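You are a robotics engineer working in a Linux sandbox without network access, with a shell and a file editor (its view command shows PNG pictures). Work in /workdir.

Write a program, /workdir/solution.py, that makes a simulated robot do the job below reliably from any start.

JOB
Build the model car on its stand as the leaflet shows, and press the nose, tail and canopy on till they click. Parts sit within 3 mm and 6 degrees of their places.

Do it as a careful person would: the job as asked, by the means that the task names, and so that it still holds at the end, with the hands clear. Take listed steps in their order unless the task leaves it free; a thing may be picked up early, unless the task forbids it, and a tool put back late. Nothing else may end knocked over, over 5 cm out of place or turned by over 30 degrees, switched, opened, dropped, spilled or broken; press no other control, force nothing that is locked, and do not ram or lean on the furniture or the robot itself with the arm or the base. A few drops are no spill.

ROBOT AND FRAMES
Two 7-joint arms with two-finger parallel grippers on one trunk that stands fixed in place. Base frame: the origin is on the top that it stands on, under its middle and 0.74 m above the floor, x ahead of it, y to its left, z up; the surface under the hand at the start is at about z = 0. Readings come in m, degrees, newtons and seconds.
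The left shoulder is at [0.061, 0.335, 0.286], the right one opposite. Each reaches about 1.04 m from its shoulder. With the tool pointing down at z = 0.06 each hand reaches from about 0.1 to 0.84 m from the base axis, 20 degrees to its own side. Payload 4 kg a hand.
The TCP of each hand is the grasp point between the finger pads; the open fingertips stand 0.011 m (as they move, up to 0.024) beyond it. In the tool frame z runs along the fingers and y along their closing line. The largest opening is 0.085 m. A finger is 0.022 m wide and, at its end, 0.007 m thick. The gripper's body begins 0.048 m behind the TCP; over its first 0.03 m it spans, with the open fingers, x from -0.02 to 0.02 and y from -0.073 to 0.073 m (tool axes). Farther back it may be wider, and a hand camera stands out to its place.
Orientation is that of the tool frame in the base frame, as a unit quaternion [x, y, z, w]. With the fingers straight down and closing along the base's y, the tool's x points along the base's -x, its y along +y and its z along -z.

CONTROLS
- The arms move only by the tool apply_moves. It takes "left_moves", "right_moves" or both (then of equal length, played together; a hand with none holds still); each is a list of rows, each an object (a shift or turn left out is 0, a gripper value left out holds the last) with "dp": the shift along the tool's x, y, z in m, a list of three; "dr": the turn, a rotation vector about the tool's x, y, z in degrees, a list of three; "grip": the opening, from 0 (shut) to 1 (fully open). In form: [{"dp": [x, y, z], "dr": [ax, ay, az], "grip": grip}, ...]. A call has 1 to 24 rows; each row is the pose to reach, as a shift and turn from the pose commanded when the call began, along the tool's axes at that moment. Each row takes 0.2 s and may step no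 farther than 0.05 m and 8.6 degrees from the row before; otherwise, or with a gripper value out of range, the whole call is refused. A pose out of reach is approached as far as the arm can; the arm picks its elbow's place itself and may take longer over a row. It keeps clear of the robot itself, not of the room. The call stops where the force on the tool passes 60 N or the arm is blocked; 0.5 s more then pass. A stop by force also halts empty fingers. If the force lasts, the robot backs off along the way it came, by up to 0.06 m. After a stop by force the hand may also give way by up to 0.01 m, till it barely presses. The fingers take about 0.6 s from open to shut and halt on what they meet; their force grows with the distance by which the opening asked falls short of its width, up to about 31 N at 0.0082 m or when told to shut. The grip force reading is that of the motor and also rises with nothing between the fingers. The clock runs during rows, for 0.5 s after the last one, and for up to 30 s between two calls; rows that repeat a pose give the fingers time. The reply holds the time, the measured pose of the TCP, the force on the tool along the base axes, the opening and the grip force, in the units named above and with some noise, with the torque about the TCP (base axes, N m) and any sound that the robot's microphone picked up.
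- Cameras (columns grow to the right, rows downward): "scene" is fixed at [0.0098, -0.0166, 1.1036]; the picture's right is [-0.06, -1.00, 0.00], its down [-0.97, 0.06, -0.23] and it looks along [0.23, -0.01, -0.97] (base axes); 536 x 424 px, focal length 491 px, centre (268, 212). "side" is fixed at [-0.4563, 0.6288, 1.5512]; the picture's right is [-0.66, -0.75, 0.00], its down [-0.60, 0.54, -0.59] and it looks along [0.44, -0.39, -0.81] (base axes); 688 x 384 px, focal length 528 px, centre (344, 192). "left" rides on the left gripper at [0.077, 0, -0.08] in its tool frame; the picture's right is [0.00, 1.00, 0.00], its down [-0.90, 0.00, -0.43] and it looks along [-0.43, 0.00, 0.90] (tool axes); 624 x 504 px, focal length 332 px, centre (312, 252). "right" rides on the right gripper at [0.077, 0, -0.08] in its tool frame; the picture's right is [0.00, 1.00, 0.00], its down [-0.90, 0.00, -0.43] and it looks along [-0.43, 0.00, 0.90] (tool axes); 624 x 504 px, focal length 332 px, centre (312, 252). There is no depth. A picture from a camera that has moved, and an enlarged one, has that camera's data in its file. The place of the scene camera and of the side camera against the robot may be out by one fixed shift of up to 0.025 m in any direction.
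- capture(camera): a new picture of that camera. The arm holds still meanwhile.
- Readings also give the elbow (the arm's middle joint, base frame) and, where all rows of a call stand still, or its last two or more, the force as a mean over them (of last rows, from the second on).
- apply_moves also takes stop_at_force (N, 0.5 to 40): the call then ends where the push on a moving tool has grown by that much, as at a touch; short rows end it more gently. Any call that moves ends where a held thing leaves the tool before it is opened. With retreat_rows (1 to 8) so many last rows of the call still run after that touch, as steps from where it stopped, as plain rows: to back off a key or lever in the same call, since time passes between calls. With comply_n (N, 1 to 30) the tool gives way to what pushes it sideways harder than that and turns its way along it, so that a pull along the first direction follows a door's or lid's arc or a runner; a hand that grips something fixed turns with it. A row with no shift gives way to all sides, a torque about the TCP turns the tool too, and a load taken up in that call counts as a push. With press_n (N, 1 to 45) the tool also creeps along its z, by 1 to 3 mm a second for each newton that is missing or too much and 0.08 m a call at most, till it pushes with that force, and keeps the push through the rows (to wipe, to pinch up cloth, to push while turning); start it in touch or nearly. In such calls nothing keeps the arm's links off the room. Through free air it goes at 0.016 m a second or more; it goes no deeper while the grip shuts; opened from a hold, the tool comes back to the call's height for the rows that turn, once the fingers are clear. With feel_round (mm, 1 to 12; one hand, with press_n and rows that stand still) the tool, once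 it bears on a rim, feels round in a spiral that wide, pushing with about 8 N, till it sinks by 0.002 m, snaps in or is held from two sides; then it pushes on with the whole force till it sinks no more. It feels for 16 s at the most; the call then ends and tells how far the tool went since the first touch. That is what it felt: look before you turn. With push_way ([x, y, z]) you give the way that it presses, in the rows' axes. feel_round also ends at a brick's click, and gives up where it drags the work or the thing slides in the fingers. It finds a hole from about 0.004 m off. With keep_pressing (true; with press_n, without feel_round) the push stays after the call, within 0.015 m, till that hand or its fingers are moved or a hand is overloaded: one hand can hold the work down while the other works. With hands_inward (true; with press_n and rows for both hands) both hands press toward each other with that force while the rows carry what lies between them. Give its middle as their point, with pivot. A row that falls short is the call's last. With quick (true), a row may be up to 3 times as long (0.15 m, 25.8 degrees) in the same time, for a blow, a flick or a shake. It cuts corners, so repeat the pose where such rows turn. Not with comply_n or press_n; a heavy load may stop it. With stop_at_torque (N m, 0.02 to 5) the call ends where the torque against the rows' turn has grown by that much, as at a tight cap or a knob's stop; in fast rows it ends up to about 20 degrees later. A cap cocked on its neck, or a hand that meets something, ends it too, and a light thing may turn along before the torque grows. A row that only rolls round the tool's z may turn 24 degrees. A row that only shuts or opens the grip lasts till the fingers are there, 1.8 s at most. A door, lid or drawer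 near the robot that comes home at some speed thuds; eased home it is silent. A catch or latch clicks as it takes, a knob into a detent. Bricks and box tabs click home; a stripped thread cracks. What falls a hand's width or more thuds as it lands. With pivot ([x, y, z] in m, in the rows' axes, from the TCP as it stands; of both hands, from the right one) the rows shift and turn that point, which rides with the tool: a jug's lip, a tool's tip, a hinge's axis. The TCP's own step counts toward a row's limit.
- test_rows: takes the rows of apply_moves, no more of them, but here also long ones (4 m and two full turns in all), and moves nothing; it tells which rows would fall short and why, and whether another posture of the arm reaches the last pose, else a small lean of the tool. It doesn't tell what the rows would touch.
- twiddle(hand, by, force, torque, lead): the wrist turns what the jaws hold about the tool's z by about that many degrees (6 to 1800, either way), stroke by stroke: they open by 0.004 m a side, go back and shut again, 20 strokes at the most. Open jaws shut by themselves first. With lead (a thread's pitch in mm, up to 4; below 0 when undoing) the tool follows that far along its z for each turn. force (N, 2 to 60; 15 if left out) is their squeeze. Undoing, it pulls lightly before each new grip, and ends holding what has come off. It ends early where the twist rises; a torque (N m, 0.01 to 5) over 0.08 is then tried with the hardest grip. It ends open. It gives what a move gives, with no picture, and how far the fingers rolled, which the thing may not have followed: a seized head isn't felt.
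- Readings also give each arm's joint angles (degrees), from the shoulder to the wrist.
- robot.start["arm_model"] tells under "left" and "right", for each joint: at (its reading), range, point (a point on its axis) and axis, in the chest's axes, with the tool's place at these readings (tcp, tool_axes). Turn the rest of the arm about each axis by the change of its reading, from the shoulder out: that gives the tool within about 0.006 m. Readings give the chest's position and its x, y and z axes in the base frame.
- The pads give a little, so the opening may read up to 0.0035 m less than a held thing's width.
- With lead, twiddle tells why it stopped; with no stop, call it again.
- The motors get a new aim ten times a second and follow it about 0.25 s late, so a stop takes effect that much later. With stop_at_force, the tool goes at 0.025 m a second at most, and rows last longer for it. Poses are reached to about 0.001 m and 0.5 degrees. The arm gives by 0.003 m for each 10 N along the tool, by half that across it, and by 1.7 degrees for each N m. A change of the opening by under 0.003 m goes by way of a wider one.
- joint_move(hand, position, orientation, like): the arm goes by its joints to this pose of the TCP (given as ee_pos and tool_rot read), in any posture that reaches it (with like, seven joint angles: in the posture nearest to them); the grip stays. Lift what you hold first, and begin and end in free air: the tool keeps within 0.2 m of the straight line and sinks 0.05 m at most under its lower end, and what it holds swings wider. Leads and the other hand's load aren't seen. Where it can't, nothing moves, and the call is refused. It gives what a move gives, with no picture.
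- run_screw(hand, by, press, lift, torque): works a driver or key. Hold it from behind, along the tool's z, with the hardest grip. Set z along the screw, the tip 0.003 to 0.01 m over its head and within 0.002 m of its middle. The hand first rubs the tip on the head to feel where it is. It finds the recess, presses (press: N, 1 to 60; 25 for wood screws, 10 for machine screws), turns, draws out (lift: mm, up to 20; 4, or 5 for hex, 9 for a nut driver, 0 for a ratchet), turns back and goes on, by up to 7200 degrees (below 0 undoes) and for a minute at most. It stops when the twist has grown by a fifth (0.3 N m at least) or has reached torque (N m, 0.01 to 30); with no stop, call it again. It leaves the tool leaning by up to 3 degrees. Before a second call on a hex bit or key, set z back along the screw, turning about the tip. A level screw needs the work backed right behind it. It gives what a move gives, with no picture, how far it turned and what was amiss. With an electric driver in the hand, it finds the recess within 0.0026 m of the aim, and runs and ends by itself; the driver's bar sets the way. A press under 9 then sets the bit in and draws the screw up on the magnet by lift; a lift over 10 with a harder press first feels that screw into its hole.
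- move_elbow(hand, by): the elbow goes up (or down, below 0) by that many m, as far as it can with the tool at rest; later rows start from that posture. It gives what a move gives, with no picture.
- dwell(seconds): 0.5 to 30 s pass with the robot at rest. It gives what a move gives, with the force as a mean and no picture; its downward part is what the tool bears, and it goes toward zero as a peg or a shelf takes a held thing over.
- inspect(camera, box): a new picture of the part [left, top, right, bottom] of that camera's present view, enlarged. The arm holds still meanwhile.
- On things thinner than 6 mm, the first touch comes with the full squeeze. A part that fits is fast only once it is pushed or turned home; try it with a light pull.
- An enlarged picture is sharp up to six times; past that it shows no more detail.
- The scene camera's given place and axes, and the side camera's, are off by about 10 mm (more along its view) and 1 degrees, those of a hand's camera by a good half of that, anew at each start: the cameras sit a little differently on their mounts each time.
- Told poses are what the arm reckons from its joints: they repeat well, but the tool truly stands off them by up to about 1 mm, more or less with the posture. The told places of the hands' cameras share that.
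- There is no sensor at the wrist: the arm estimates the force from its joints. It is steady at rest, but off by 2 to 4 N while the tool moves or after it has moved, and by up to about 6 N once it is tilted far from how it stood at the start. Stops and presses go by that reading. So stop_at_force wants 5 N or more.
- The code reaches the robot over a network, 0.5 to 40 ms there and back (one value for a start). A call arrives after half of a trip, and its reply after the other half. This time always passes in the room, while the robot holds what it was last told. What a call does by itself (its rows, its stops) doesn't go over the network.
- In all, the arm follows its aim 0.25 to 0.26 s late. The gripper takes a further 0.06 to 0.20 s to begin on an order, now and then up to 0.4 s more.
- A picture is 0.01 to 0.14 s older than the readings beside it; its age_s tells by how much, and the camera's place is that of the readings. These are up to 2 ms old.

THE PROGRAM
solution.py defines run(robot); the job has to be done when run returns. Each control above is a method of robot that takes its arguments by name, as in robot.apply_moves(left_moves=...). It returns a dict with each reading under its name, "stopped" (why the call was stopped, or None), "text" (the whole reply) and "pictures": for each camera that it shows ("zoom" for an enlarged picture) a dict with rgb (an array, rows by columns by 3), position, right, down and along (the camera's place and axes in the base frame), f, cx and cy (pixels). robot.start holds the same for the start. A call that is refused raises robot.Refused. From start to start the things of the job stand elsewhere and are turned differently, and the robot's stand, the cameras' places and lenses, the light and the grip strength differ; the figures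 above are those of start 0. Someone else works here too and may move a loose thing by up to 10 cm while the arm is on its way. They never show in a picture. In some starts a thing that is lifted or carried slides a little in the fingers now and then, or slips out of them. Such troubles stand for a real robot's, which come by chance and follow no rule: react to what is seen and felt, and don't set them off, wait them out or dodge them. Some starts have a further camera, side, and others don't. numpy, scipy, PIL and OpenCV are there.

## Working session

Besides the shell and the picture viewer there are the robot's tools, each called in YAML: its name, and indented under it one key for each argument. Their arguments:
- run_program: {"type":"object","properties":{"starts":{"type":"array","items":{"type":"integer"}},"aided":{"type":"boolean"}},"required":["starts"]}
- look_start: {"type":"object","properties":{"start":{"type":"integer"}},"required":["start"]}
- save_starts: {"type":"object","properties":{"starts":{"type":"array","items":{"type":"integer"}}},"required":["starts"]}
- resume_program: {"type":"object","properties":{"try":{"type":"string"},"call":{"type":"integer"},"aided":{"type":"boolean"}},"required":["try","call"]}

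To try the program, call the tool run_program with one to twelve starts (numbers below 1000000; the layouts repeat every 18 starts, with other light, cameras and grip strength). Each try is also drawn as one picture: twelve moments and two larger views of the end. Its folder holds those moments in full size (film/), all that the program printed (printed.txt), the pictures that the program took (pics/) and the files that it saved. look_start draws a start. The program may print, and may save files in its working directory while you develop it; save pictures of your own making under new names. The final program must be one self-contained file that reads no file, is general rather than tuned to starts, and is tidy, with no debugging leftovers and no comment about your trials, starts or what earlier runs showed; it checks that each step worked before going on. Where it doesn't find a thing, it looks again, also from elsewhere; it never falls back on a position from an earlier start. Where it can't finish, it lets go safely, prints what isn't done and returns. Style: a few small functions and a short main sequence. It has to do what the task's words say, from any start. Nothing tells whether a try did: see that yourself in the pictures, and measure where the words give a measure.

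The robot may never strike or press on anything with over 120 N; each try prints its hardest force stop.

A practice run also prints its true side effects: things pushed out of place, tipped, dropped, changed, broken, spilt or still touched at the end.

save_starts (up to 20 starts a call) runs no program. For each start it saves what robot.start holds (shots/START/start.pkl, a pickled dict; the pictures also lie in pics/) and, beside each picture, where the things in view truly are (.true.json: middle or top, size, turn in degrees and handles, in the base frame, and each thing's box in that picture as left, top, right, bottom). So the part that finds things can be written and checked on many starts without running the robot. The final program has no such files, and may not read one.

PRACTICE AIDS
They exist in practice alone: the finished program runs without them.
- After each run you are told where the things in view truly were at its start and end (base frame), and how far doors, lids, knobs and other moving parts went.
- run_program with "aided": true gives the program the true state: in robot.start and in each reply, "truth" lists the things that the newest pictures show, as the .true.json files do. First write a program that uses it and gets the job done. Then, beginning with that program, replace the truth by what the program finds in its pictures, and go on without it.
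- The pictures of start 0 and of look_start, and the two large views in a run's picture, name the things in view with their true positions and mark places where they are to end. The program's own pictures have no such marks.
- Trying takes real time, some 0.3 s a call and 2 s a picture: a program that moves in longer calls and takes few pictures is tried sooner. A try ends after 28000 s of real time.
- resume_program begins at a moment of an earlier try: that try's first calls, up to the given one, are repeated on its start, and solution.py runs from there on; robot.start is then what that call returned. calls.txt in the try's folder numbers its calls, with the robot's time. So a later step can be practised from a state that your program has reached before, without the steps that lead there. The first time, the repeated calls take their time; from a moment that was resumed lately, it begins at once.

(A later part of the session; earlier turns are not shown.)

```bash
cd /workdir && cat src/1_* src/2_*
```

```text
"""Builds the model car on its stand, in the order of the leaflet.

Each part has a small solid model whose edges are fitted to the hand cameras' pictures: to find
it, to see how it sits in the fingers, and to check it on the car. Poses are 4 x 4 matrices in m.
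The car's frame lies on the table under the stand's middle, x to the car's front and z up.
"""
from bisect import bisect_left
from contextlib import suppress
from dataclasses import dataclass, replace
from functools import cache, cached_property
from itertools import cycle, islice, product

import cv2
import numpy as np
from numpy.linalg import inv, norm
from scipy.optimize import least_squares
from scipy.spatial import ConvexHull, KDTree
from scipy.spatial.transform import Rotation

MM = 0.001
X, Y, Z = np.eye(3)
SIDES = (1, -1)


class Setback(Exception):
    """A step did not work; it may be tried again after a new look."""


class OutOfReach(Setback):
    """The arm could not make a move, though nothing stopped it."""


# ---------------------------------------------------------------- geometry

def pose(position=(0, 0, 0), rotation=np.eye(3)):
    matrix = np.eye(4)
    matrix[:3, :3], matrix[:3, 3] = rotation, position
    return matrix


def turn(axis, degrees, about=(0, 0, 0)):
    rotation = cv2.Rodrigues(np.radians(degrees) * np.asarray(axis, float))[0]
    return pose(about - rotation @ about, rotation)


def twist(vector, about=(0, 0, 0)):
    """The motion given as a shift and a rotation vector."""
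    return pose(vector[:3]) @ turn(vector[3:], np.degrees(1), about)


def frame(position, z, x):
    """The pose with this z axis whose x axis is nearest to the given one."""
    z = unit(z)
    y = unit(np.cross(z, x))
    return pose(position, np.column_stack([np.cross(y, z), y, z]))


def unit(vectors):
    return vectors / (norm(vectors, axis=-1, keepdims=True) + 1e-12)


def apply(matrix, points):
    return points @ matrix[:3, :3].T + matrix[:3, 3]


def rotation_vector(matrix):
    return Rotation.from_matrix(matrix[..., :3, :3]).as_rotvec(degrees=True)


def angle_between(first, second):
    return norm(rotation_vector(inv(first) @ second), axis=-1)


def between(start, end, share):
    step = inv(start) @ end
    return start @ pose(step[:3, 3] * share) @ turn(rotation_vector(step), share)


class Shape:
    """A union of convex pieces, each given by its corners in mm."""

    def __init__(self, pieces, crease=24):
        self.hulls = [ConvexHull(np.asarray(piece) * MM) for piece in pieces]
        self.corners = np.vstack([hull.points[hull.vertices] for hull in self.hulls])
        self.centre, self.half = (self.corners.min(0) + self.corners.max(0)) / 2, np.ptp(self.corners, axis=0) / 2
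        self.radius = norm(self.corners - self.centre, axis=1).max()
        planes = [np.unique(hull.equations.round(6), axis=0) for hull in self.hulls]
        self.planes = np.vstack(planes).astype(np.float32)
        self.firsts = np.cumsum([0] + [len(p) for p in planes[:-1]])
        self.crease = np.cos(np.radians(crease))

    def heights(self, points):
        return points.astype(np.float32) @ self.planes[:, :3].T + self.planes[:, 3]

    def distance(self, points):
        """Roughly how far the points lie outside (below 0: inside)."""
        return np.maximum.reduceat(self.heights(points), self.firsts, 1).min(1)

    def hides(self, points, eye, grow=-0.03 * MM):
        """Which points' lines of sight to the eye pass through the shape."""
        near, far = self.heights(points) - np.float32(grow), self.heights(eye) - np.float32(grow)
        crossing, entering = near / (near - far + np.float32(1e-12)), near > far
        enter = np.maximum.reduceat(np.where(entering, crossing, 0), self.firsts, 1)
        leave = np.minimum.reduceat(np.where(entering, 1, crossing), self.firsts, 1)
        return (enter < leave).any(1)

    @cached_property
    def ridges(self):
        """Points along all edges, less the seams between pieces; their directions, and their faces' normals."""
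        found = []
        for hull in self.hulls:
            for (face, k), other in np.ndenumerate(hull.neighbors):
                (start, end), (a, b) = hull.points[np.delete(hull.simplices[face], k)], hull.equations[[face, other], :3]
                if other > face and a @ b < 0.99995:
                    points = np.linspace(start, end, 2 * int(norm(end - start) / MM) + 3)[1::2]
                    found += [(point, unit(end - start), a, b) for point in points]
        points, _, a, b = ridges = np.swapaxes(found, 0, 1)
        above, *beside = (self.distance(points + way * 0.1 * MM) < 0 for way in (a + b, 3 * a - b, 3 * b - a))
        return ridges[:, above | ~np.any(beside, axis=0)]

    def outline(self, eye, count):
        """Up to that many points, and their directions, along the contours and creases that the eye sees."""
        points, ways, a, b = self.ridges
        first, second = ((eye - points) * self.ridges[2:]).sum(2) > 0
        shown = np.flatnonzero((first != second) | first & ((a * b).sum(1) < self.crease))
        shown = shown[np.linspace(0, len(shown) - 1, min(count, len(shown))).astype(int)]
        shown = shown[~self.hides(points[shown], eye)]
        return points[shown], ways[shown]

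    @cached_property
    def cloud(self):
        """Points all over the surface, a few mm apart."""
        points = [self.corners]
        for triangle in np.vstack([hull.points[hull.simplices] for hull in self.hulls]):
            steps = int(np.ptp(triangle, axis=0).max() / (1.5 * MM)) + 1
            a, b = np.triu_indices(steps + 1)
            points.append(np.column_stack([a, b - a, steps - b]) @ triangle / steps)
        points = np.vstack(points)
        return points[np.unique(np.rint(points / (2.5 * MM)), axis=0, return_index=True)[1]]

    @cached_property
    def rests(self):
        """The directions in the shape that can point up while it lies still."""
        faces = ConvexHull(self.corners).equations
        weight = np.average([hull.points.mean(0) for hull in self.hulls], 0, [hull.volume for hull in self.hulls])
        found = []
        for up in -faces[np.argsort(-faces[:, :3] @ weight - faces[:, 3]), :3]:
            leaned = unit(up + 0.2 * np.array(list(product((0, 1, -1), repeat=3))))
            heights = ((weight - self.corners) @ leaned.T).max(0)
            if heights[0] < heights.min() + 0.03 * MM and all(up @ other < 0.97 for other in found):
                found.append(up)
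        return found


@dataclass(eq=False)
class Body:
    """A shape at a pose, and how clearly it was seen there."""
    shape: Shape
    pose: np.ndarray
    score: float = 1

    @property
    def centre(self):
        return apply(self.pose, self.shape.centre)

    @property
    def corners(self):
        return apply(self.pose, self.shape.corners)

    @property
    def cloud(self):
        return apply(self.pose, self.shape.cloud)

    def moved(self, motion):
        return replace(self, pose=motion @ self.pose)

    def reversed(self, axis):
        """The part turned half round on one of its own axes, with its core staying in place."""
        return replace(self, pose=self.pose @ turn(axis, 180, self.shape.core.centre))

    def clearance(self, points, most=0.01):
        """How far the nearest of the points lies outside, up to that much."""
        local = self.pose[:3, :3].T @ points.T - (self.pose[:3, 3] @ self.pose[:3, :3])[:, None]
        near = (abs(local - self.shape.centre[:, None]) < self.shape.half[:, None] + most).all(0)
        return self.shape.distance(local[:, near].T).min(initial=most)

    def hides(self, points, eye, grow):
        rays = unit(points - eye)
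        hidden = norm(np.cross(rays, self.centre - eye), axis=1) < self.shape.radius + grow
        if hidden.any():
            back = inv(self.pose)
            hidden[hidden] = self.shape.hides(apply(back, points[hidden]), apply(back, eye), grow)
        return hidden
# ---------------------------------------------------------------- the kit and the hand, in mm

def box(xs, ys, zs):
    """A box's corners; a single number stands for that much to either side."""
    return np.array(list(product(*[(-s, s) if np.isscalar(s) else s for s in (xs, ys, zs)])), float)


def block(x, y, half_x, half_y, bottom, top, bevel=1.6):
    """A box with bevelled upper edges."""
    return np.vstack([box(half_x, half_y, (bottom, top - bevel)),
                      box(half_x - bevel, half_y - bevel, (top,))]) + (x, y, 0)


def socket(x, y, half_x, half_y):
    """The mouth of a hole in a part's underside, as a thin plate."""
    return box(half_x, half_y, (-0.1, 1)) + (x, y, 0)


def both_sides(points):
    return np.vstack([points, np.multiply(points, (1, -1, 1))])


def lathe(profile, facets=24):
    """A round piece about the y axis, from pairs of y and radius."""
    angles = np.arange(facets) * 2 * np.pi / facets
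    return np.array([(r * np.cos(a), y, r * np.sin(a)) for y, r in profile for a in angles])


def compass(count):
    """So many level directions, all round."""
    return lathe([(0, 1)], count)[:, [0, 2, 1]]


def rod(start, end, radius):
    ring = Rotation.align_vectors([np.subtract(end, start)], [Y])[0].apply(lathe([(0, radius)], 8))
    return np.vstack([ring + start, ring + end])


def flank(x, side, top):
    """One side of the bodywork's cross-section."""
    return [(x, side - 2, 0), (x, side, 6), (x, side, top - 5.8), (x, side - 0.9, top - 3),
            (x, side - 3.4, top - 0.7), (x, side - 7, top)]


def shell(sections):
    """The nose or tail from its cross-sections, and its wheel arch."""
    xs, sides, _ = zip(*sections)
    rim = [(22 + 19.5 * np.cos(a), 6.5 + 19.5 * np.sin(a), 0.15) for a in np.linspace(0, np.pi, 13)]
    arch = [(x, np.interp(x, xs, sides) + out, z) for x, z, out in rim + [(2.5, 0, -1.85), (41.5, 0, -1.85)]]
    return [both_sides([point for section in sections for point in flank(*section)]), both_sides(arch)]


def chassis_pieces():
    pieces = [box(100, 31, (34, 40)), block(36.1, 0, 3, 8, 50, 56.7), block(-36.1, 0, 3, 4, 50, 56.7)]
    prong = [(9, 40), (9, 54), (5.85, 54), (3.35, 51.4), (3.35, 40)]
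    for s in SIDES:
        half = [box(50, (31, 44), (34, 40)), box((43.75, 49.3), 29, (40, 67.4)), block(94.1, 0, 4, 13, 40, 53),
                box((31.1, 41), 20, (40, 50)), box((26.1, 27.6), 21.5, (40, 44)), box(26.1, (20, 21.5), (40, 44))]
        for t in SIDES:
            half.append(block(30, 37.5 * t, 6, 2.5, 40, 50))
            half += [np.array([(72 + u * x, t * y, z) for x, z in prong for y in (23, 31)]) for u in SIDES]
        pieces += [piece * (s, s, 1) for piece in half]
    return pieces


@dataclass(eq=False)
class Grasp:
    """The tool's pose in a part's frame, the width between the fingers, and a cost for how weakly it holds."""
    tool: np.ndarray
    width: float
    cost: float = 0


class Part(Shape):
    """A kind of loose part, upright and facing along x. All its pieces have the colour, or only the first so many.

    A hold is (point between the pads, closing line, width, how far the fingertips may pass that point).
    The twins are the turns after which the part looks the same.
    """

    def __init__(self, name, colour, pieces, holds, crease=24, reversible=False, coloured=None):
        super().__init__(pieces, crease)
        self.core, self.coloured = Shape(pieces[:1]), Shape(pieces[:coloured])
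        self.name, self.colour, self.holds, self.reversible = name, colour, holds, reversible
        self.twins = [np.eye(4)] + [turn(Z, 180)] * reversible

    def touched(self, tool, width, side):
        """The points of the surface that the pad on this side meets as it shuts to that width."""
        x, y, z = apply(inv(tool), self.cloud).T
        depth = fingertip(width) - z
        return self.cloud[(abs(x) < 11 * MM) & (depth > 0.9 * MM) & (depth < 37 * MM) & (side * y > width / 2 - 0.8 * MM)]

    @cached_property
    def grasps(self):
        """The holds, come at from all round their closing lines; wide contact near the part's middle costs least."""
        grasps = []
        for hold, tilt, short in product(self.holds, range(-180, 180, 15), (0, 1.5, 3, 5, 7, 9)):
            point, closing, width, reach = np.multiply(hold[0], MM), unit(np.array(hold[1])), hold[2] * MM, hold[3]
            along = apply(turn(closing, tilt), frame((0, 0, 0), closing, 0.001 * X - Z)[:3, 0])
            tool = frame(point + along * ((reach - short) * MM - fingertip(width)), along, np.cross(closing, along))
            touched = min((self.touched(tool, width, side) for side in SIDES), key=len)
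            if len(touched) >= 5 and hand_at(tool, width + 3 * MM).clearance(self.cloud) > 0.5 * MM:
                lever = norm(np.cross(touched.mean(0) - self.centre, closing))
                cost = 1.5 * (hold is not self.holds[0]) + 0.4 * short + (20 + 2 * lever / MM) / len(touched)
                grasps += [Grasp(tool @ turn(Z, roll), width, cost) for roll in (0, 180)]
        return grasps

    @cached_property
    def skewed_grasps(self):
        """The firmer grasps, leaned or rolled as far as the part still fits between the open fingers."""
        grasps = [Grasp(grasp.tool @ turn(axis, side * angle, (fingertip(grasp.width) - 3 * MM) * Z),
                        grasp.width, grasp.cost + angle / 8)
                  for grasp in self.grasps if grasp.cost < 7
                  for axis, angle in ((X, 8), (X, 16), (X, 24), (Z, 10)) for side in SIDES]
        return [grasp for grasp in grasps if hand_at(grasp.tool, grasp.width + SPREAD).clearance(self.cloud) > MM
                and min(len(self.touched(grasp.tool, grasp.width - 6 * MM, side)) for side in SIDES) >= 5]


BOARD = Shape([box(400, (-110, 190), (0, 12))])
CHOCKS = Shape([box(3, 9, (12, 17)) + (x, y, 0) for x in (-368, -341, -293, -266) for y in (80, 160)])
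STAND = Shape([box(125, 62, (12, 28))])
CHASSIS = Shape(chassis_pieces())
WHEELS = Part('wheel set', 'amber',
              [lathe([(-16, 5), (-15, 6), (15, 6), (16, 5)], 16), lathe([(-34, 3), (34, 3)], 16)]
              + [lathe([(34 * s, 16), (35.5 * s, 17.5), (44 * s, 17.5), (45.5 * s, 16)], 32) for s in SIDES],
              [((0, 0, 0), turn(Y, roll)[:3, 0], 12, 5) for roll in (0, 30, -30)], crease=50, reversible=True, coloured=1)
WHEELS.rests, WHEELS.twins = [Z], [twin @ turn(Y, roll) for twin in WHEELS.twins for roll in (0, 30, -30)]
BATTERY = Part('battery block', 'blue',
               [np.vstack([block(0, 0, 24, 18, 0.6, 10, 0.5), box(23.4, 17.4, (0,))])]
               + [box(0.45, 16.3, (9, 10.2)) + (x, 0, 0) for x in (-12, 0, 12)],
               [((x, 0, 5), Y, 36, 2) for x in (0, 17, -17)] + [((0, 0, 5), X, 48, 2)], reversible=True)
FLOOR = Part('cabin floor', 'beige',
             [np.vstack([box(43, 27, (1.3, 8)), box(41.7, 25.7, (0,))]), block(32, 0, 3, 12, 8, 15.3)]
             + [block(-12, 11.5 * s, 6, 4, 8, 14.3) for s in SIDES]
             + [socket(36, 0, 3.25, 8.25), socket(-36, 0, 3.25, 4.25)],
             [((x, 0, 5), Y, 54, 3.5) for x in (0, 30, -30)] + [((-12, 0, 11), Y, 31, 2), ((8.5, 0, 11), X, 53, 2)])
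SEAT = Part('seat', 'amber',
            [block(0, 0, 14, 9, 0, 9.5, 1.5), socket(-1, 0, 6.35, 4.35),
             both_sides([(-13.9, 9, 8.5), (-5.8, 9, 8.5), (-18, 9, 24), (-11.5, 9, 24), (-19, 5, 30), (-14, 5, 30)])],
            [((-13, 0, 19), (0.95, 0, 0.3), 7, 6), ((-5, 0, 10), Y, 18, 7), ((8, 0, 5), Y, 18, 3)])
DASHBOARD = Part('dashboard', 'dark',
                 [block(0, 0, 7, 24, 0, 15, 2), socket(0, 0, 3.25, 12.25), box((-10.5, -7), (6, 17.2), (12.3, 13.7)),
                  lathe([(-0.7, 6.6), (0, 7), (0.7, 6.6)], 12)[:, [1, 0, 2]] + (-10.8, 11.6, 13)],
                 [((-2, 0, 8), Y, 48, 5), ((0, -10, 8), X, 14, 5), ((0, -19, 6), X, 14, 3)])
PANEL = Part('side panel', 'orange',
             [[point for x in (-49.5, 49.5) for point in flank(x, 8, 35) + [(x, -8, 0), (x, -8, 35)]],
              box(6, (7, 8.3), (23.4, 25.6))] + [socket(30 * s, -0.5, 6.25, 2.75) for s in SIDES],
             [((x, 0, z), Y, 16, 5) for x, z in ((0, 27), (12, 27), (-12, 27), (12, 6), (-12, 6), (30, 8), (-30, 8))]
             + [((x, -1, 17.5), Z, 35, 5) for x in (0, 16, -16, 30, -30)], crease=50)
PANEL.rests = [Z, -Z, Y, -Y]
NOSE = Part('nose', 'orange', shell([(0, 46, 35), (22, 46, 33.7), (40, 45, 29.6), (52, 41.5, 24), (58, 35, 17.2)]),
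            [((29, 0, 26.1), (58, 0, -17.8), 60.7, 7)] + [((29, y, 10), X, 58, 3) for y in (0, 22, -22)]
            + [((12, y, 17.5), Z, 35, 6) for y in (28, -28)], crease=50)
TAIL = Part('tail', 'orange',
            [piece * (-1, 1, 1) for piece in shell([(0, 46, 35), (40, 46, 35), (54, 43, 34), (58, 38, 31)])]
            + [block(-43, 22 * s, 5, 2, 34.8, 41.4, 1.2) for s in SIDES],
            [((-29, y, z), X, 58, 5) for y, z in ((0, 27), (24, 10), (-24, 10))]
            + [((-20, y, 17.5), Z, 35, 10) for y in (37, -37)], crease=50)
CANOPY = Part('canopy', 'orange',
              [block(-9, 0, 23, 24.5, 27.4, 30, 2.5), np.vstack([box(49.4, 29.4, (1.4, 9.5)), box(47.9, 27.9, (0,))])]
              + [rod((x, 28.4 * s, 9.4), (top, 23.5 * s, 27.5), 1.2)
                 for x, top in ((48.5, 13), (-48.5, -31)) for s in SIDES],
              [((x, 0, 7), Y, 58.8, 2.5) for x in (-3, 34, -34)] + [((-9, 22 * s, 15), Z, 30, 10) for s in SIDES],
              crease=50, coloured=1)
WING = Part('rear wing', 'dark',
            [np.vstack([box(12, 42, (13.5, 16.5)), box(9, 42, (18,))])]
            + [box(8.5, (17.2 * s, 26.8 * s), (0, 13.5)) for s in SIDES]
            + [socket(0, 22 * s, 5.25, 2.25) for s in SIDES],
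            [((0, 0, 15), X, 24, 6), ((0, 0, 4), Y, 53.6, 5)] + [((0, 22 * s, 5), X, 17, 5) for s in SIDES],
            crease=50, reversible=True)


@dataclass(eq=False)
class Step:
    """A part's place in the car's frame, the height over it from which it is guided, and a point to press it at."""
    part: Part
    position: tuple
    guided: float
    top: tuple
    yaw: float = 0
    clicks: bool = False

    @property
    def place(self):
        return pose(np.multiply(self.position, MM)) @ turn(Z, self.yaw)


LEAFLET = [Step(WHEELS, (72, 0, 46.5), 9, (-3, 0, 6)), Step(WHEELS, (-72, 0, 46.5), 9, (3, 0, 6)),
           Step(BATTERY, (0, 0, 40), 3.5, (0, 0, 10)),
           Step(FLOOR, (0, 0, 50), 4.5, (10, 0, 8)),
           Step(SEAT, (-11, 11.5, 58), 4.5, (10, 0, 9.5)), Step(SEAT, (-11, -11.5, 58), 4.5, (10, 0, 9.5)),
           Step(DASHBOARD, (32, 0, 58), 5, (0, -6, 15)),
           Step(PANEL, (0, 38, 40), 8, (0, 0, 35)), Step(PANEL, (0, -38, 40), 8, (0, 0, 35), yaw=180),
           Step(NOSE, (50, 0, 40), 10, (33, 0, 33), clicks=True), Step(TAIL, (-50, 0, 40), 10, (-35, 0, 35), clicks=True),
           Step(CANOPY, (0, 0, 67.4), 6, (-3, 0, 30), clicks=True),
           Step(WING, (-93, 0, 75), 4.5, (0, 0, 18))]
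WRIST_AND_CAMERA = Shape([box((-53, 45), 45, (-310, -84)), box((40, 98), 16, (-125, -80)), box((40, 80), 45, (-162, -140))])


@cache
def assembly(count):
    """The stand and the chassis with so many of the leaflet's parts on them."""
    mounted = [apply(step.place, hull.points) / MM for step in LEAFLET[:count] for hull in step.part.hulls]
    return Shape([STAND.corners / MM, *chassis_pieces(), *mounted], crease=40)


def fingertip(opening):
    """How far the fingertips stand beyond the TCP (m): they swing forward as they shut."""
    return np.sqrt(0.0568 ** 2 - (opening / 2 - 0.0054) ** 2) - 0.032


@cache
def hand_shape(opening):
    """The gripper in the tool's frame, at an opening in whole mm."""
    tip, pad = fingertip(opening * MM) / MM, opening / 2
    finger = [box(11, (pad, pad + 7.5), (tip - 38, tip)), box(8, (pad + 7, pad + 13), (tip - 42, tip - 6.5)),
              np.vstack([box(15, (pad, pad + 28), (tip - 38,)), box(20, (pad, 62 + pad / 4), (tip - 80, tip - 104)),
                         box(20, (pad, pad + 32), (tip - 48,))])]
    return Shape([piece * (1, s, 1) for piece in finger for s in SIDES] + [box(20, 42, (-100, -48))])


def hand_at(tool, opening):
    return Body(hand_shape(round(opening / MM)), tool)
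```

```bash
cd /workdir && cat src/3_* src/4_*
```

```text
# ---------------------------------------------------------------- fitting models to pictures

# Shades as log(red / green), log(green / blue) and log(brightness), each less that of the board.
PALETTE = {'ground': [(0, 0, 0), (0, 0, -0.6), (0.21, 0.12, 0.63), (0.25, 0.2, 0.35), (0.25, 0.2, -0.3)],
           'blue': [(-0.1, -0.35, 0.5)],
           'orange': [(0.5, 0.1, 0.7), (0.7, 0.3, 0.5), (0.87, 0.6, 0.5)],
           'amber': [(0.38, 0.33, 0.5), (0.45, 0.5, -0.2), (0.6, 0.6, 0.2)],
           'beige': [(0.14, 0.06, 0.63)],
           'dark': [(0.105, -0.05, -0.3), (0.12, -0.02, -0.9)]}
ON_THE_FLAT = (0.01, 0.01, 1e-6, 1e-5, 1e-5, 0.3)
SEATED = (0.01, 0.01, 2e-4, 0.003, 0.003, 0.1)
UPRIGHT = (0.01, 0.01, 1e-4, 1e-4, 1e-4, 0.1)
UNMOVED = (2e-4, 2e-4, 2e-4, 0.005, 0.005, 0.005)
FREE = (0.01, 0.01, 0.01, 0.3, 0.3, 0.3)
FINE = (2, 1.3, 0.8, 0.5, 0.4)


class View:
    """A picture with its camera's pose, corrected by the arm's and the mount's errors, and the hand that blocks it."""

    def __init__(self, picture, offset=(0, 0, 0), mount=np.eye(4), blockers=(), board_colour=None):
        axes = np.column_stack([picture[name] for name in ('right', 'down', 'along')])
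        self.told = pose(picture['position'], Rotation.from_matrix(axes).as_matrix())
        self.pose = pose(offset) @ self.told @ mount
        self.rgb, self.f, self.blockers = np.asarray(picture['rgb']), picture['f'], list(blockers)
        self.middle = np.array([picture['cx'], picture['cy']]) - 0.5
        self.size = np.array(self.rgb.shape[1::-1])
        self.board_colour, self.levels, self.fields = board_colour, {}, {}

    @property
    def eye(self):
        return self.pose[:3, 3]

    def project(self, points):
        local = (points - self.eye) @ self.pose[:3, :3]
        return local[..., :2] / np.maximum(local[..., 2:], 0.01) * self.f + self.middle

    def on_level(self, pixels, height):
        """Where the pixels' rays meet a level plane."""
        rays = (pixels - self.middle) / self.f @ self.pose[:3, :2].T + self.pose[:3, 2]
        return self.eye + rays * (height - self.eye[2]) / np.minimum(rays[..., 2:], -0.01)

    def scale(self, point):
        """Pixels per metre at that point."""
        return self.f / max((point - self.eye) @ self.pose[:3, 2], 0.03)

    def mask(self, bodies):
        canvas = np.zeros(self.rgb.shape[:2], np.uint8)
        for body in bodies:
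            for hull in body.shape.hulls:
                points = apply(body.pose, hull.points)
                if ((points - self.eye) @ self.pose[:3, 2]).max() > 0.04:
                    cv2.fillConvexPoly(canvas, cv2.convexHull(np.rint(self.project(points)).astype(np.int32)), 1)
        return canvas > 0

    @cached_property
    def colours(self):
        """For each colour of the palette, the pixels that are nearest to it. What is burnt out counts as beige."""
        smooth, board = cv2.GaussianBlur(np.float32(self.rgb), (0, 0), 1.2), np.float32(self.board_colour)
        (red, green, blue), full = cv2.split(np.log((smooth + 8) / (board + 8))), np.log((255 + 8) / (board + 8))
        light = np.max([red, green, blue], axis=0)

        def distance(a, b, c):
            return ((red - np.minimum(green + a, full[0])) ** 2 + (green - np.minimum(blue + b, full[1])) ** 2
                    + 0.02 * (light - c) ** 2)

        nearest = np.argmin([np.min([distance(*shade) for shade in shades], axis=0) for shades in PALETTE.values()], axis=0)
        nearest[(smooth > (251, 251, 230)).all(2)] = list(PALETTE).index('beige')
        return {colour: nearest == index for index, colour in enumerate(PALETTE)}

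    def gradients(self, blur):
        """The colour gradients to the right and downward, in units of the picture's grain."""
        level = max(0, round(2 * np.log2(blur)))
        if level not in self.levels:
            vivid = cv2.transform(np.sqrt(np.float32(self.rgb) + 10), 3 * np.eye(3) - 2 / 3)
            smooth = cv2.GaussianBlur(vivid, (0, 0), 2 ** (level / 2))
            slopes = [cv2.Sobel(smooth, -1, *order) * 2 ** (level / 2) / 8 for order in ((1, 0), (0, 1))]
            grain = max(np.median(norm(slopes[0][::7, ::7], axis=2)), 0.02)
            self.levels[level] = [slope / np.float32(grain) for slope in slopes]
        return self.levels[level]

    def edges(self, body, others, count):
        """The body's edge points that the others don't hide: in space, in the picture, and their normals in the picture."""
        points, ways = body.shape.outline(apply(inv(body.pose), self.eye), count)
        points, ways = apply(body.pose, points), ways @ body.pose[:3, :3].T
        pixels = self.project(points)
        keep = ((pixels > 3) & (pixels < self.size - 4)).all(1)
        for blocker in [*self.blockers, *others]:
            keep[keep] = ~blocker.hides(points[keep], self.eye, 1.2 * MM if blocker in self.blockers else -0.1 * MM)
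        normals = unit(self.project(points + ways * MM) - pixels)[:, ::-1] * (1, -1)
        return points[keep], pixels[keep], normals[keep]

    def nearest_edges(self, pixels, normals, reach):
        """Along each normal, the offset (pixels) and the strength of the likeliest edge within reach."""
        step = max(reach / 8, 0.6)
        offsets = np.arange(-9, 10) * step
        slope = 0
        for aside in (-2.5, 0, 2.5):
            at = (pixels + aside * normals[:, ::-1] * (1, -1))[:, None] + offsets[:, None] * normals[:, None]
            for image, share in zip(self.gradients(reach / 7), normals.T):
                slope = slope + cv2.remap(image, at.astype(np.float32), None, cv2.INTER_LINEAR) * share[:, None, None]
        slope = norm(slope, axis=2) / 3
        before, here, after = slope[:, :-2], slope[:, 1:-1], slope[:, 2:]
        places = offsets[1:-1] + step * np.clip((before - after) / np.minimum(before - 2 * here + after, -1e-6), -1, 1) / 2
        strengths = np.where((here > before) & (here >= after), here, 0)
        best = np.arange(len(pixels)), (np.sqrt(strengths) * np.exp(-1.4 * (places / reach) ** 2)).argmax(1)
        return places[best], strengths[best]

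    def edge_field(self, blur):
        """At each pixel, the edge's direction at twice its angle; of length near 1 where the edge is clear."""
        if round(blur) not in self.fields:
            right, down = self.gradients(blur)
            field = np.dstack([(right ** 2 - down ** 2).sum(2), 2 * (right * down).sum(2)])
            self.fields[round(blur)] = field / (norm(field, axis=2, keepdims=True) + 25)
        return self.fields[round(blur)]


def slide(view, body, reach, others=(), count=200, colour=None):
    """Shifts a body sideways, by up to reach, to where its edges (and colour) match best; gives a score and the body."""
    _, pixels, normals = view.edges(body, others, count)
    if len(pixels) < 10:
        return 0, body
    scale = view.scale(body.centre)
    step = max(1.3 * MM * scale, 1)
    steps = round(reach * scale / step)
    shifts = np.float32(np.mgrid[-steps:steps + 1, -steps:steps + 1].T.reshape(-1, 2) * step)

    def sample(image, places):
        return cv2.remap(image, *(np.add.outer(shifts[:, k], np.float32(places[:, k])) for k in (0, 1)), cv2.INTER_NEAREST)

    field, (u, v) = sample(view.edge_field(0.8 * step), pixels), np.float32(normals).T
    scores = np.maximum(field[..., 0] * (u * u - v * v) + field[..., 1] * (2 * u * v), 0).mean(1)
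    if colour:
        cloud = body.shape.coloured.cloud
        scores *= 0.3 + sample(view.colours[colour].view(np.uint8), view.project(apply(body.pose, cloud[::len(cloud) // 40]))).mean(1)
    moved_to = view.on_level(view.project(body.centre) + shifts[scores.argmax()], body.centre[2])
    return scores.max(), body.moved(pose(moved_to - body.centre))


def fit(view, body, reaches, others, slack, count):
    """The body, moved so that its edges lie on the picture's.

    The edges are sought within each of the reaches (mm) in turn; slack gives the shifts (m) and
    turns (rad) by which its pose may be expected to be wrong.
    """
    scale, total, stiffness = view.scale(body.centre), np.zeros(6), np.power(slack, -2.0)
    for reach in np.maximum(np.multiply(reaches, MM * scale), 2):
        points, pixels, normals = view.edges(body, others, count)
        if len(points) < 10:
            break
        offsets, strengths = view.nearest_edges(pixels, normals, reach)
        inward = -((pixels - view.middle) * normals).sum(1, keepdims=True) / view.f
        pull = np.hstack([normals, inward]) @ view.pose[:3, :3].T * view.f / ((points - view.eye) @ view.pose[:3, 2:3])
        jacobian = np.hstack([pull, np.cross(points - body.centre, pull)])
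        trust, step = np.clip((strengths - 1.5) / 3, 0, 1) / reach ** 2, np.zeros(6)
        for tolerance in (0.6, 0.4, 0.25):
            weighted = jacobian.T * trust / (1 + ((offsets - jacobian @ step) / (tolerance * reach)) ** 2) ** 2
            step = np.linalg.solve(weighted @ jacobian + np.diag(stiffness), weighted @ offsets - stiffness * total)
        total += step
        body = body.moved(twist(step, body.centre))
    return body


def support(view, body, others, count):
    """The share of a body's visible edges that the picture shows right there."""
    _, pixels, normals = view.edges(body, others, count)
    if len(pixels) < 30:
        return 0
    tolerance = max(0.2 * MM * view.scale(body.centre), 0.8)
    offsets, strengths = view.nearest_edges(pixels, normals, 2.5 * tolerance)
    return np.mean((np.abs(offsets) < tolerance) * np.clip(strengths - 1.2, 0, 1))


def refine(view, body, others=(), reaches=(4, 3, 2, 1.3, 0.8, 0.5), slack=FREE, count=400):
    """Fits one body; gives its support and the body."""
    fitted = fit(view, body, reaches, others, slack, count)
    if body.shape is WHEELS:
        fitted.pose = fitted.pose @ turn(Y, rotation_vector(inv(fitted.pose) @ body.pose)[1])
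    return support(view, fitted, others, count * 3 // 2), fitted


def leading(scored, count):
    return sorted(scored, key=lambda entry: -entry[0])[:count]


def best(scored):
    return (leading(scored, 1) or [(0, None)])[0]


def match(view, guesses, reach, others=(), tries=3, **options):
    """The best fit that these guesses at a body lead to, with its support."""
    slid = leading((slide(view, guess, reach, others) for guess in guesses), tries)
    score, body = best(refine(view, body, others, **options) for _, body in slid)
    return best([(score, body), refine(view, body, others, **options)])
# ---------------------------------------------------------------- finding the stand and the parts

DOUBTFUL, LIKELY, SURE = 0.25, 0.45, 0.55


def colours_at(view, points):
    pixels = view.project(points).astype(np.float32).reshape(len(points), -1, 2)
    return cv2.remap(view.rgb, pixels, None, cv2.INTER_LINEAR, borderMode=cv2.BORDER_REPLICATE).reshape(points.shape)


def board_colour(view, car):
    """The colour of the board on both sides of the stand, whatever parts lie about on it."""
    points = np.array([(x * side, y, 12) for x in range(130, 260, 4) for y in range(-90, 120, 4) for side in SIDES])
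    colours = np.log(colours_at(view, apply(car, points * MM)) + 1.0)
    return np.exp(np.median(colours - colours[:, 1:2], axis=0) + np.median(colours[:, 1])) - 1


def find_stand(view):
    """The bare chassis on its stand, maybe end for end, from their edges in a plan of the table; gives a score and the body."""
    ground = np.moveaxis(np.mgrid[0:0.62:0.003, -0.42:0.42:0.003, 0.034:1][..., 0], 0, 2) + view.eye * Y
    plan = cv2.GaussianBlur(np.sqrt(np.float32(colours_at(view, ground))), (0, 0), 0.8)
    field = ((np.gradient(plan, axis=0) + 1j * np.gradient(plan, axis=1)) ** 2).sum(2)
    field = np.complex64(field / (abs(field) + 0.03))[..., None].view(np.float32)
    (points, ways), matches = assembly(0).outline(Z, 2000), []
    for turned in (turn(Z, yaw) for yaw in range(-180, 0, 2)):
        pattern = np.zeros((101, 101, 1), np.complex64)
        pattern[(*np.int32(apply(turned, points)[:, :2].T / 0.003 + 50.5), 0)] = (apply(turned, ways) @ (1j, -1, 0)) ** 2
        _, score, _, (column, row) = cv2.minMaxLoc(cv2.matchTemplate(field, pattern.view(np.float32), cv2.TM_CCORR))
        matches.append((score, Body(assembly(0), pose(ground[row + 50, column + 50] * (1, 1, 0)) @ turned)))
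    return best(slide(view, body, 0.02, count=600) for _, body in leading(matches, 10))


def front_first(view, car):
    """Turns the car's frame toward the orange FRONT mark on the stand."""
    mark = np.array(list(product(range(75, 118), range(-60, -51), [28]))) * MM
    return max((car, car @ turn(Z, 180)),
               key=lambda turned: np.percentile(colours_at(view, apply(turned, mark)) @ (1.0, 0, -1), 90))


class Bench:
    """The board, the car with so many of the leaflet's steps done, and the loose parts, all as last seen."""

    def __init__(self, car):
        self.board, self.car, self.done, self.loose = car, car, 0, []

    @property
    def built(self):
        return Body(assembly(self.done), self.car)

    def wanted(self, colour):
        """The kinds of part of this colour that are still to be mounted."""
        return list(dict.fromkeys(step.part for step in LEAFLET[self.done:] if step.part.colour == colour))

    def missing(self, part, score=SURE):
        """Whether more of this kind are still to be mounted than have been seen that clearly."""
        found = sum(body.shape is part and body.score > score for body in self.loose)
        return found < sum(step.part is part for step in LEAFLET[self.done:])

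    def in_place(self, body, distance, degrees):
        """Whether the body is that near to the place of the present step, as seen from above."""
        wanted = Body(LEAFLET[self.done].part, self.car @ LEAFLET[self.done].place)
        return body and norm((body.centre - wanted.centre)[:2]) < distance and angle_between(body.pose, wanted.pose) < degrees

    def ground(self, points):
        """The height of the table, the board or the stand under the points."""
        under = [(abs(apply(inv(place), points) - shape.centre) < shape.half)[:, :2].all(1)
                 for shape, place in ((STAND, self.car), (BOARD, self.board))]
        return np.select(under, [28 * MM, 12 * MM], 0)

    def gap(self, points):
        return (points[:, 2] - self.ground(points)).min()

    def raised_by_car(self, point, radius):
        """How high over the stand the car would bear a thing that lay on it there."""
        cloud = self.built.cloud
        return cloud[norm((cloud - point)[:, :2], axis=1) < radius, 2].max(initial=28 * MM) - 28 * MM


def resting(part, up, yaw):
    return Body(part, turn(Z, yaw) @ frame((0, 0, 0), up, np.roll(up, 1) * (1, 1, 0.9)).T)


def lying_guesses(view, bench, part, up, spot, leans):
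    """The ways for a part to lie this side up, flat or over an edge, with its coloured middle seen toward the spot."""
    around = compass(24)
    uphill = bench.ground(spot + part.radius * around) @ around
    raised = bench.raised_by_car(spot, part.radius / 3)
    yaws = range(0, 180 if part.reversible and abs(up[2]) > 0.99 else 360, 6 if part.radius > 0.04 else 10)
    for yaw, lean in product(yaws, leans if norm(uphill) > MM else [0]):
        body = resting(part, up, yaw).moved(turn(unit(np.cross(uphill, Z)), lean))
        middle = apply(body.pose, part.coloured.centre)
        height = spot[2] - bench.gap(body.corners + spot - middle) + 0.8 * raised
        yield body.moved(pose(view.on_level(view.project(spot), height) - middle))


def colour_share(view, body):
    """How well the body's outline and the patch of its colour agree, from 0 to 1."""
    inside, coloured = view.mask([Body(body.shape.coloured, body.pose)]), view.colours[body.shape.colour]
    near = cv2.dilate(np.uint8(inside), None, iterations=round(5 * MM * view.scale(body.centre))) > 0
    glare = view.colours['beige'] & ~coloured
    agreeing = np.count_nonzero(inside & coloured) + 0.5 * np.count_nonzero(inside & glare)
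    return agreeing / (np.count_nonzero(inside | near & coloured) + 1)


def settle(view, bench, body):
    """Fits a body that lies on the ground or on the car, flat if the picture allows; gives a score and the body."""
    free_support, free = refine(view, body, bench.loose)
    up = max(body.shape.rests, key=lambda rest: free.pose[2, :3] @ rest) @ free.pose[:3, :3].T
    flat = free.moved(turn(unit(np.cross(up, Z)), np.degrees(np.arccos(min(up[2], 1))), free.centre))
    for _ in range(2):
        sight = flat.centre - view.eye
        flat = flat.moved(pose(-sight / sight[2] * bench.gap(flat.cloud)))
    sunk = bench.ground(free.cloud).min() - free.cloud[:, 2].min()
    afloat = bench.gap(free.cloud) - 0.07 * (bench.ground(free.centre[None])[0] > 0.02)
    doubt = 0.12 + 0.03 * max(sunk, afloat, 0) / MM
    score, body = best([refine(view, flat, bench.loose, slack=ON_THE_FLAT), (free_support - doubt, free)])
    return max(score + 0.02 * body.pose[2, 2], 0) * np.sqrt(colour_share(view, body)), body


def likeliest(view, scored):
    """Of scored poses of one part, that which explains the most edges, such as those of the holes in its underside."""
    def merit(score, body):
        cells = np.rint(view.edges(body, (), 5000)[1] / (1.5 * MM * view.scale(body.centre)))
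        return score * len(np.unique(cells, axis=0)) ** 0.3

    score, body = max(scored, key=lambda entry: merit(*entry))
    return score, replace(body, score=score)


def identify(view, bench, parts, spot, reach, anyhow=False):
    """Which of the parts lies near the spot, on one of its sides or else anyhow; gives a score and the body."""
    likely, all_ways = [], Rotation.create_group('I').apply(unit(np.array([0.2, 0.1, 1])))
    for part, up in ((part, up) for part in parts for up in [*part.rests, *all_ways[:60 * anyhow]]):
        guesses = lying_guesses(view, bench, part, up, spot, [0] if anyhow else [0, 10, 20])
        slid = leading((slide(view, guess, reach, count=120, colour=part.colour) for guess in guesses), 8)
        likely += leading(((score * colour_share(view, body), body) for score, body in slid), 3)
    score, body = best(settle(view, bench, body) for _, body in leading(likely, 40 if anyhow else 8))
    if DOUBTFUL < score < 0.75:
        leaned = [body.moved(turn(axis, 11, body.centre)) for axis in compass(6)]
        score, body = best([(score, body), *(settle(view, bench, slide(view, guess, 0.004)[1]) for guess in leaned)])
    alike = [Body(part, body.pose @ pose(body.shape.core.centre - part.core.centre))
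             for part in parts if np.allclose(part.core.half, body.shape.core.half, atol=2 * MM)]
    return likeliest(view, [(score, body)] + [settle(view, bench, other.reversed(axis)) for other in alike for axis in (0 * X, X, Y, Z)])


def patches(view, colour, known):
    """The middles and lengths of the picture's patches of a colour, apart from the known bodies; nearest first."""
    hidden = cv2.dilate(np.uint8(view.mask([*known, *view.blockers])), None, iterations=3) > 0
    mask = cv2.blur(np.float32(view.colours[colour] & ~hidden), (9, 9)) > 0.4
    _, _, boxes, middles = cv2.connectedComponentsWithStats(np.uint8(mask))
    found = []
    for (_, _, width, height, area), spot in zip(boxes[1:], view.on_level(middles[1:], 0.025)):
        scale = view.scale(spot)
        if (60 if colour == 'amber' else 300) < area / (scale * MM) ** 2 < 20000:
            found.append((spot, max(width, height) / scale))
    return sorted(found, key=lambda patch: norm(patch[0] - view.eye))
```

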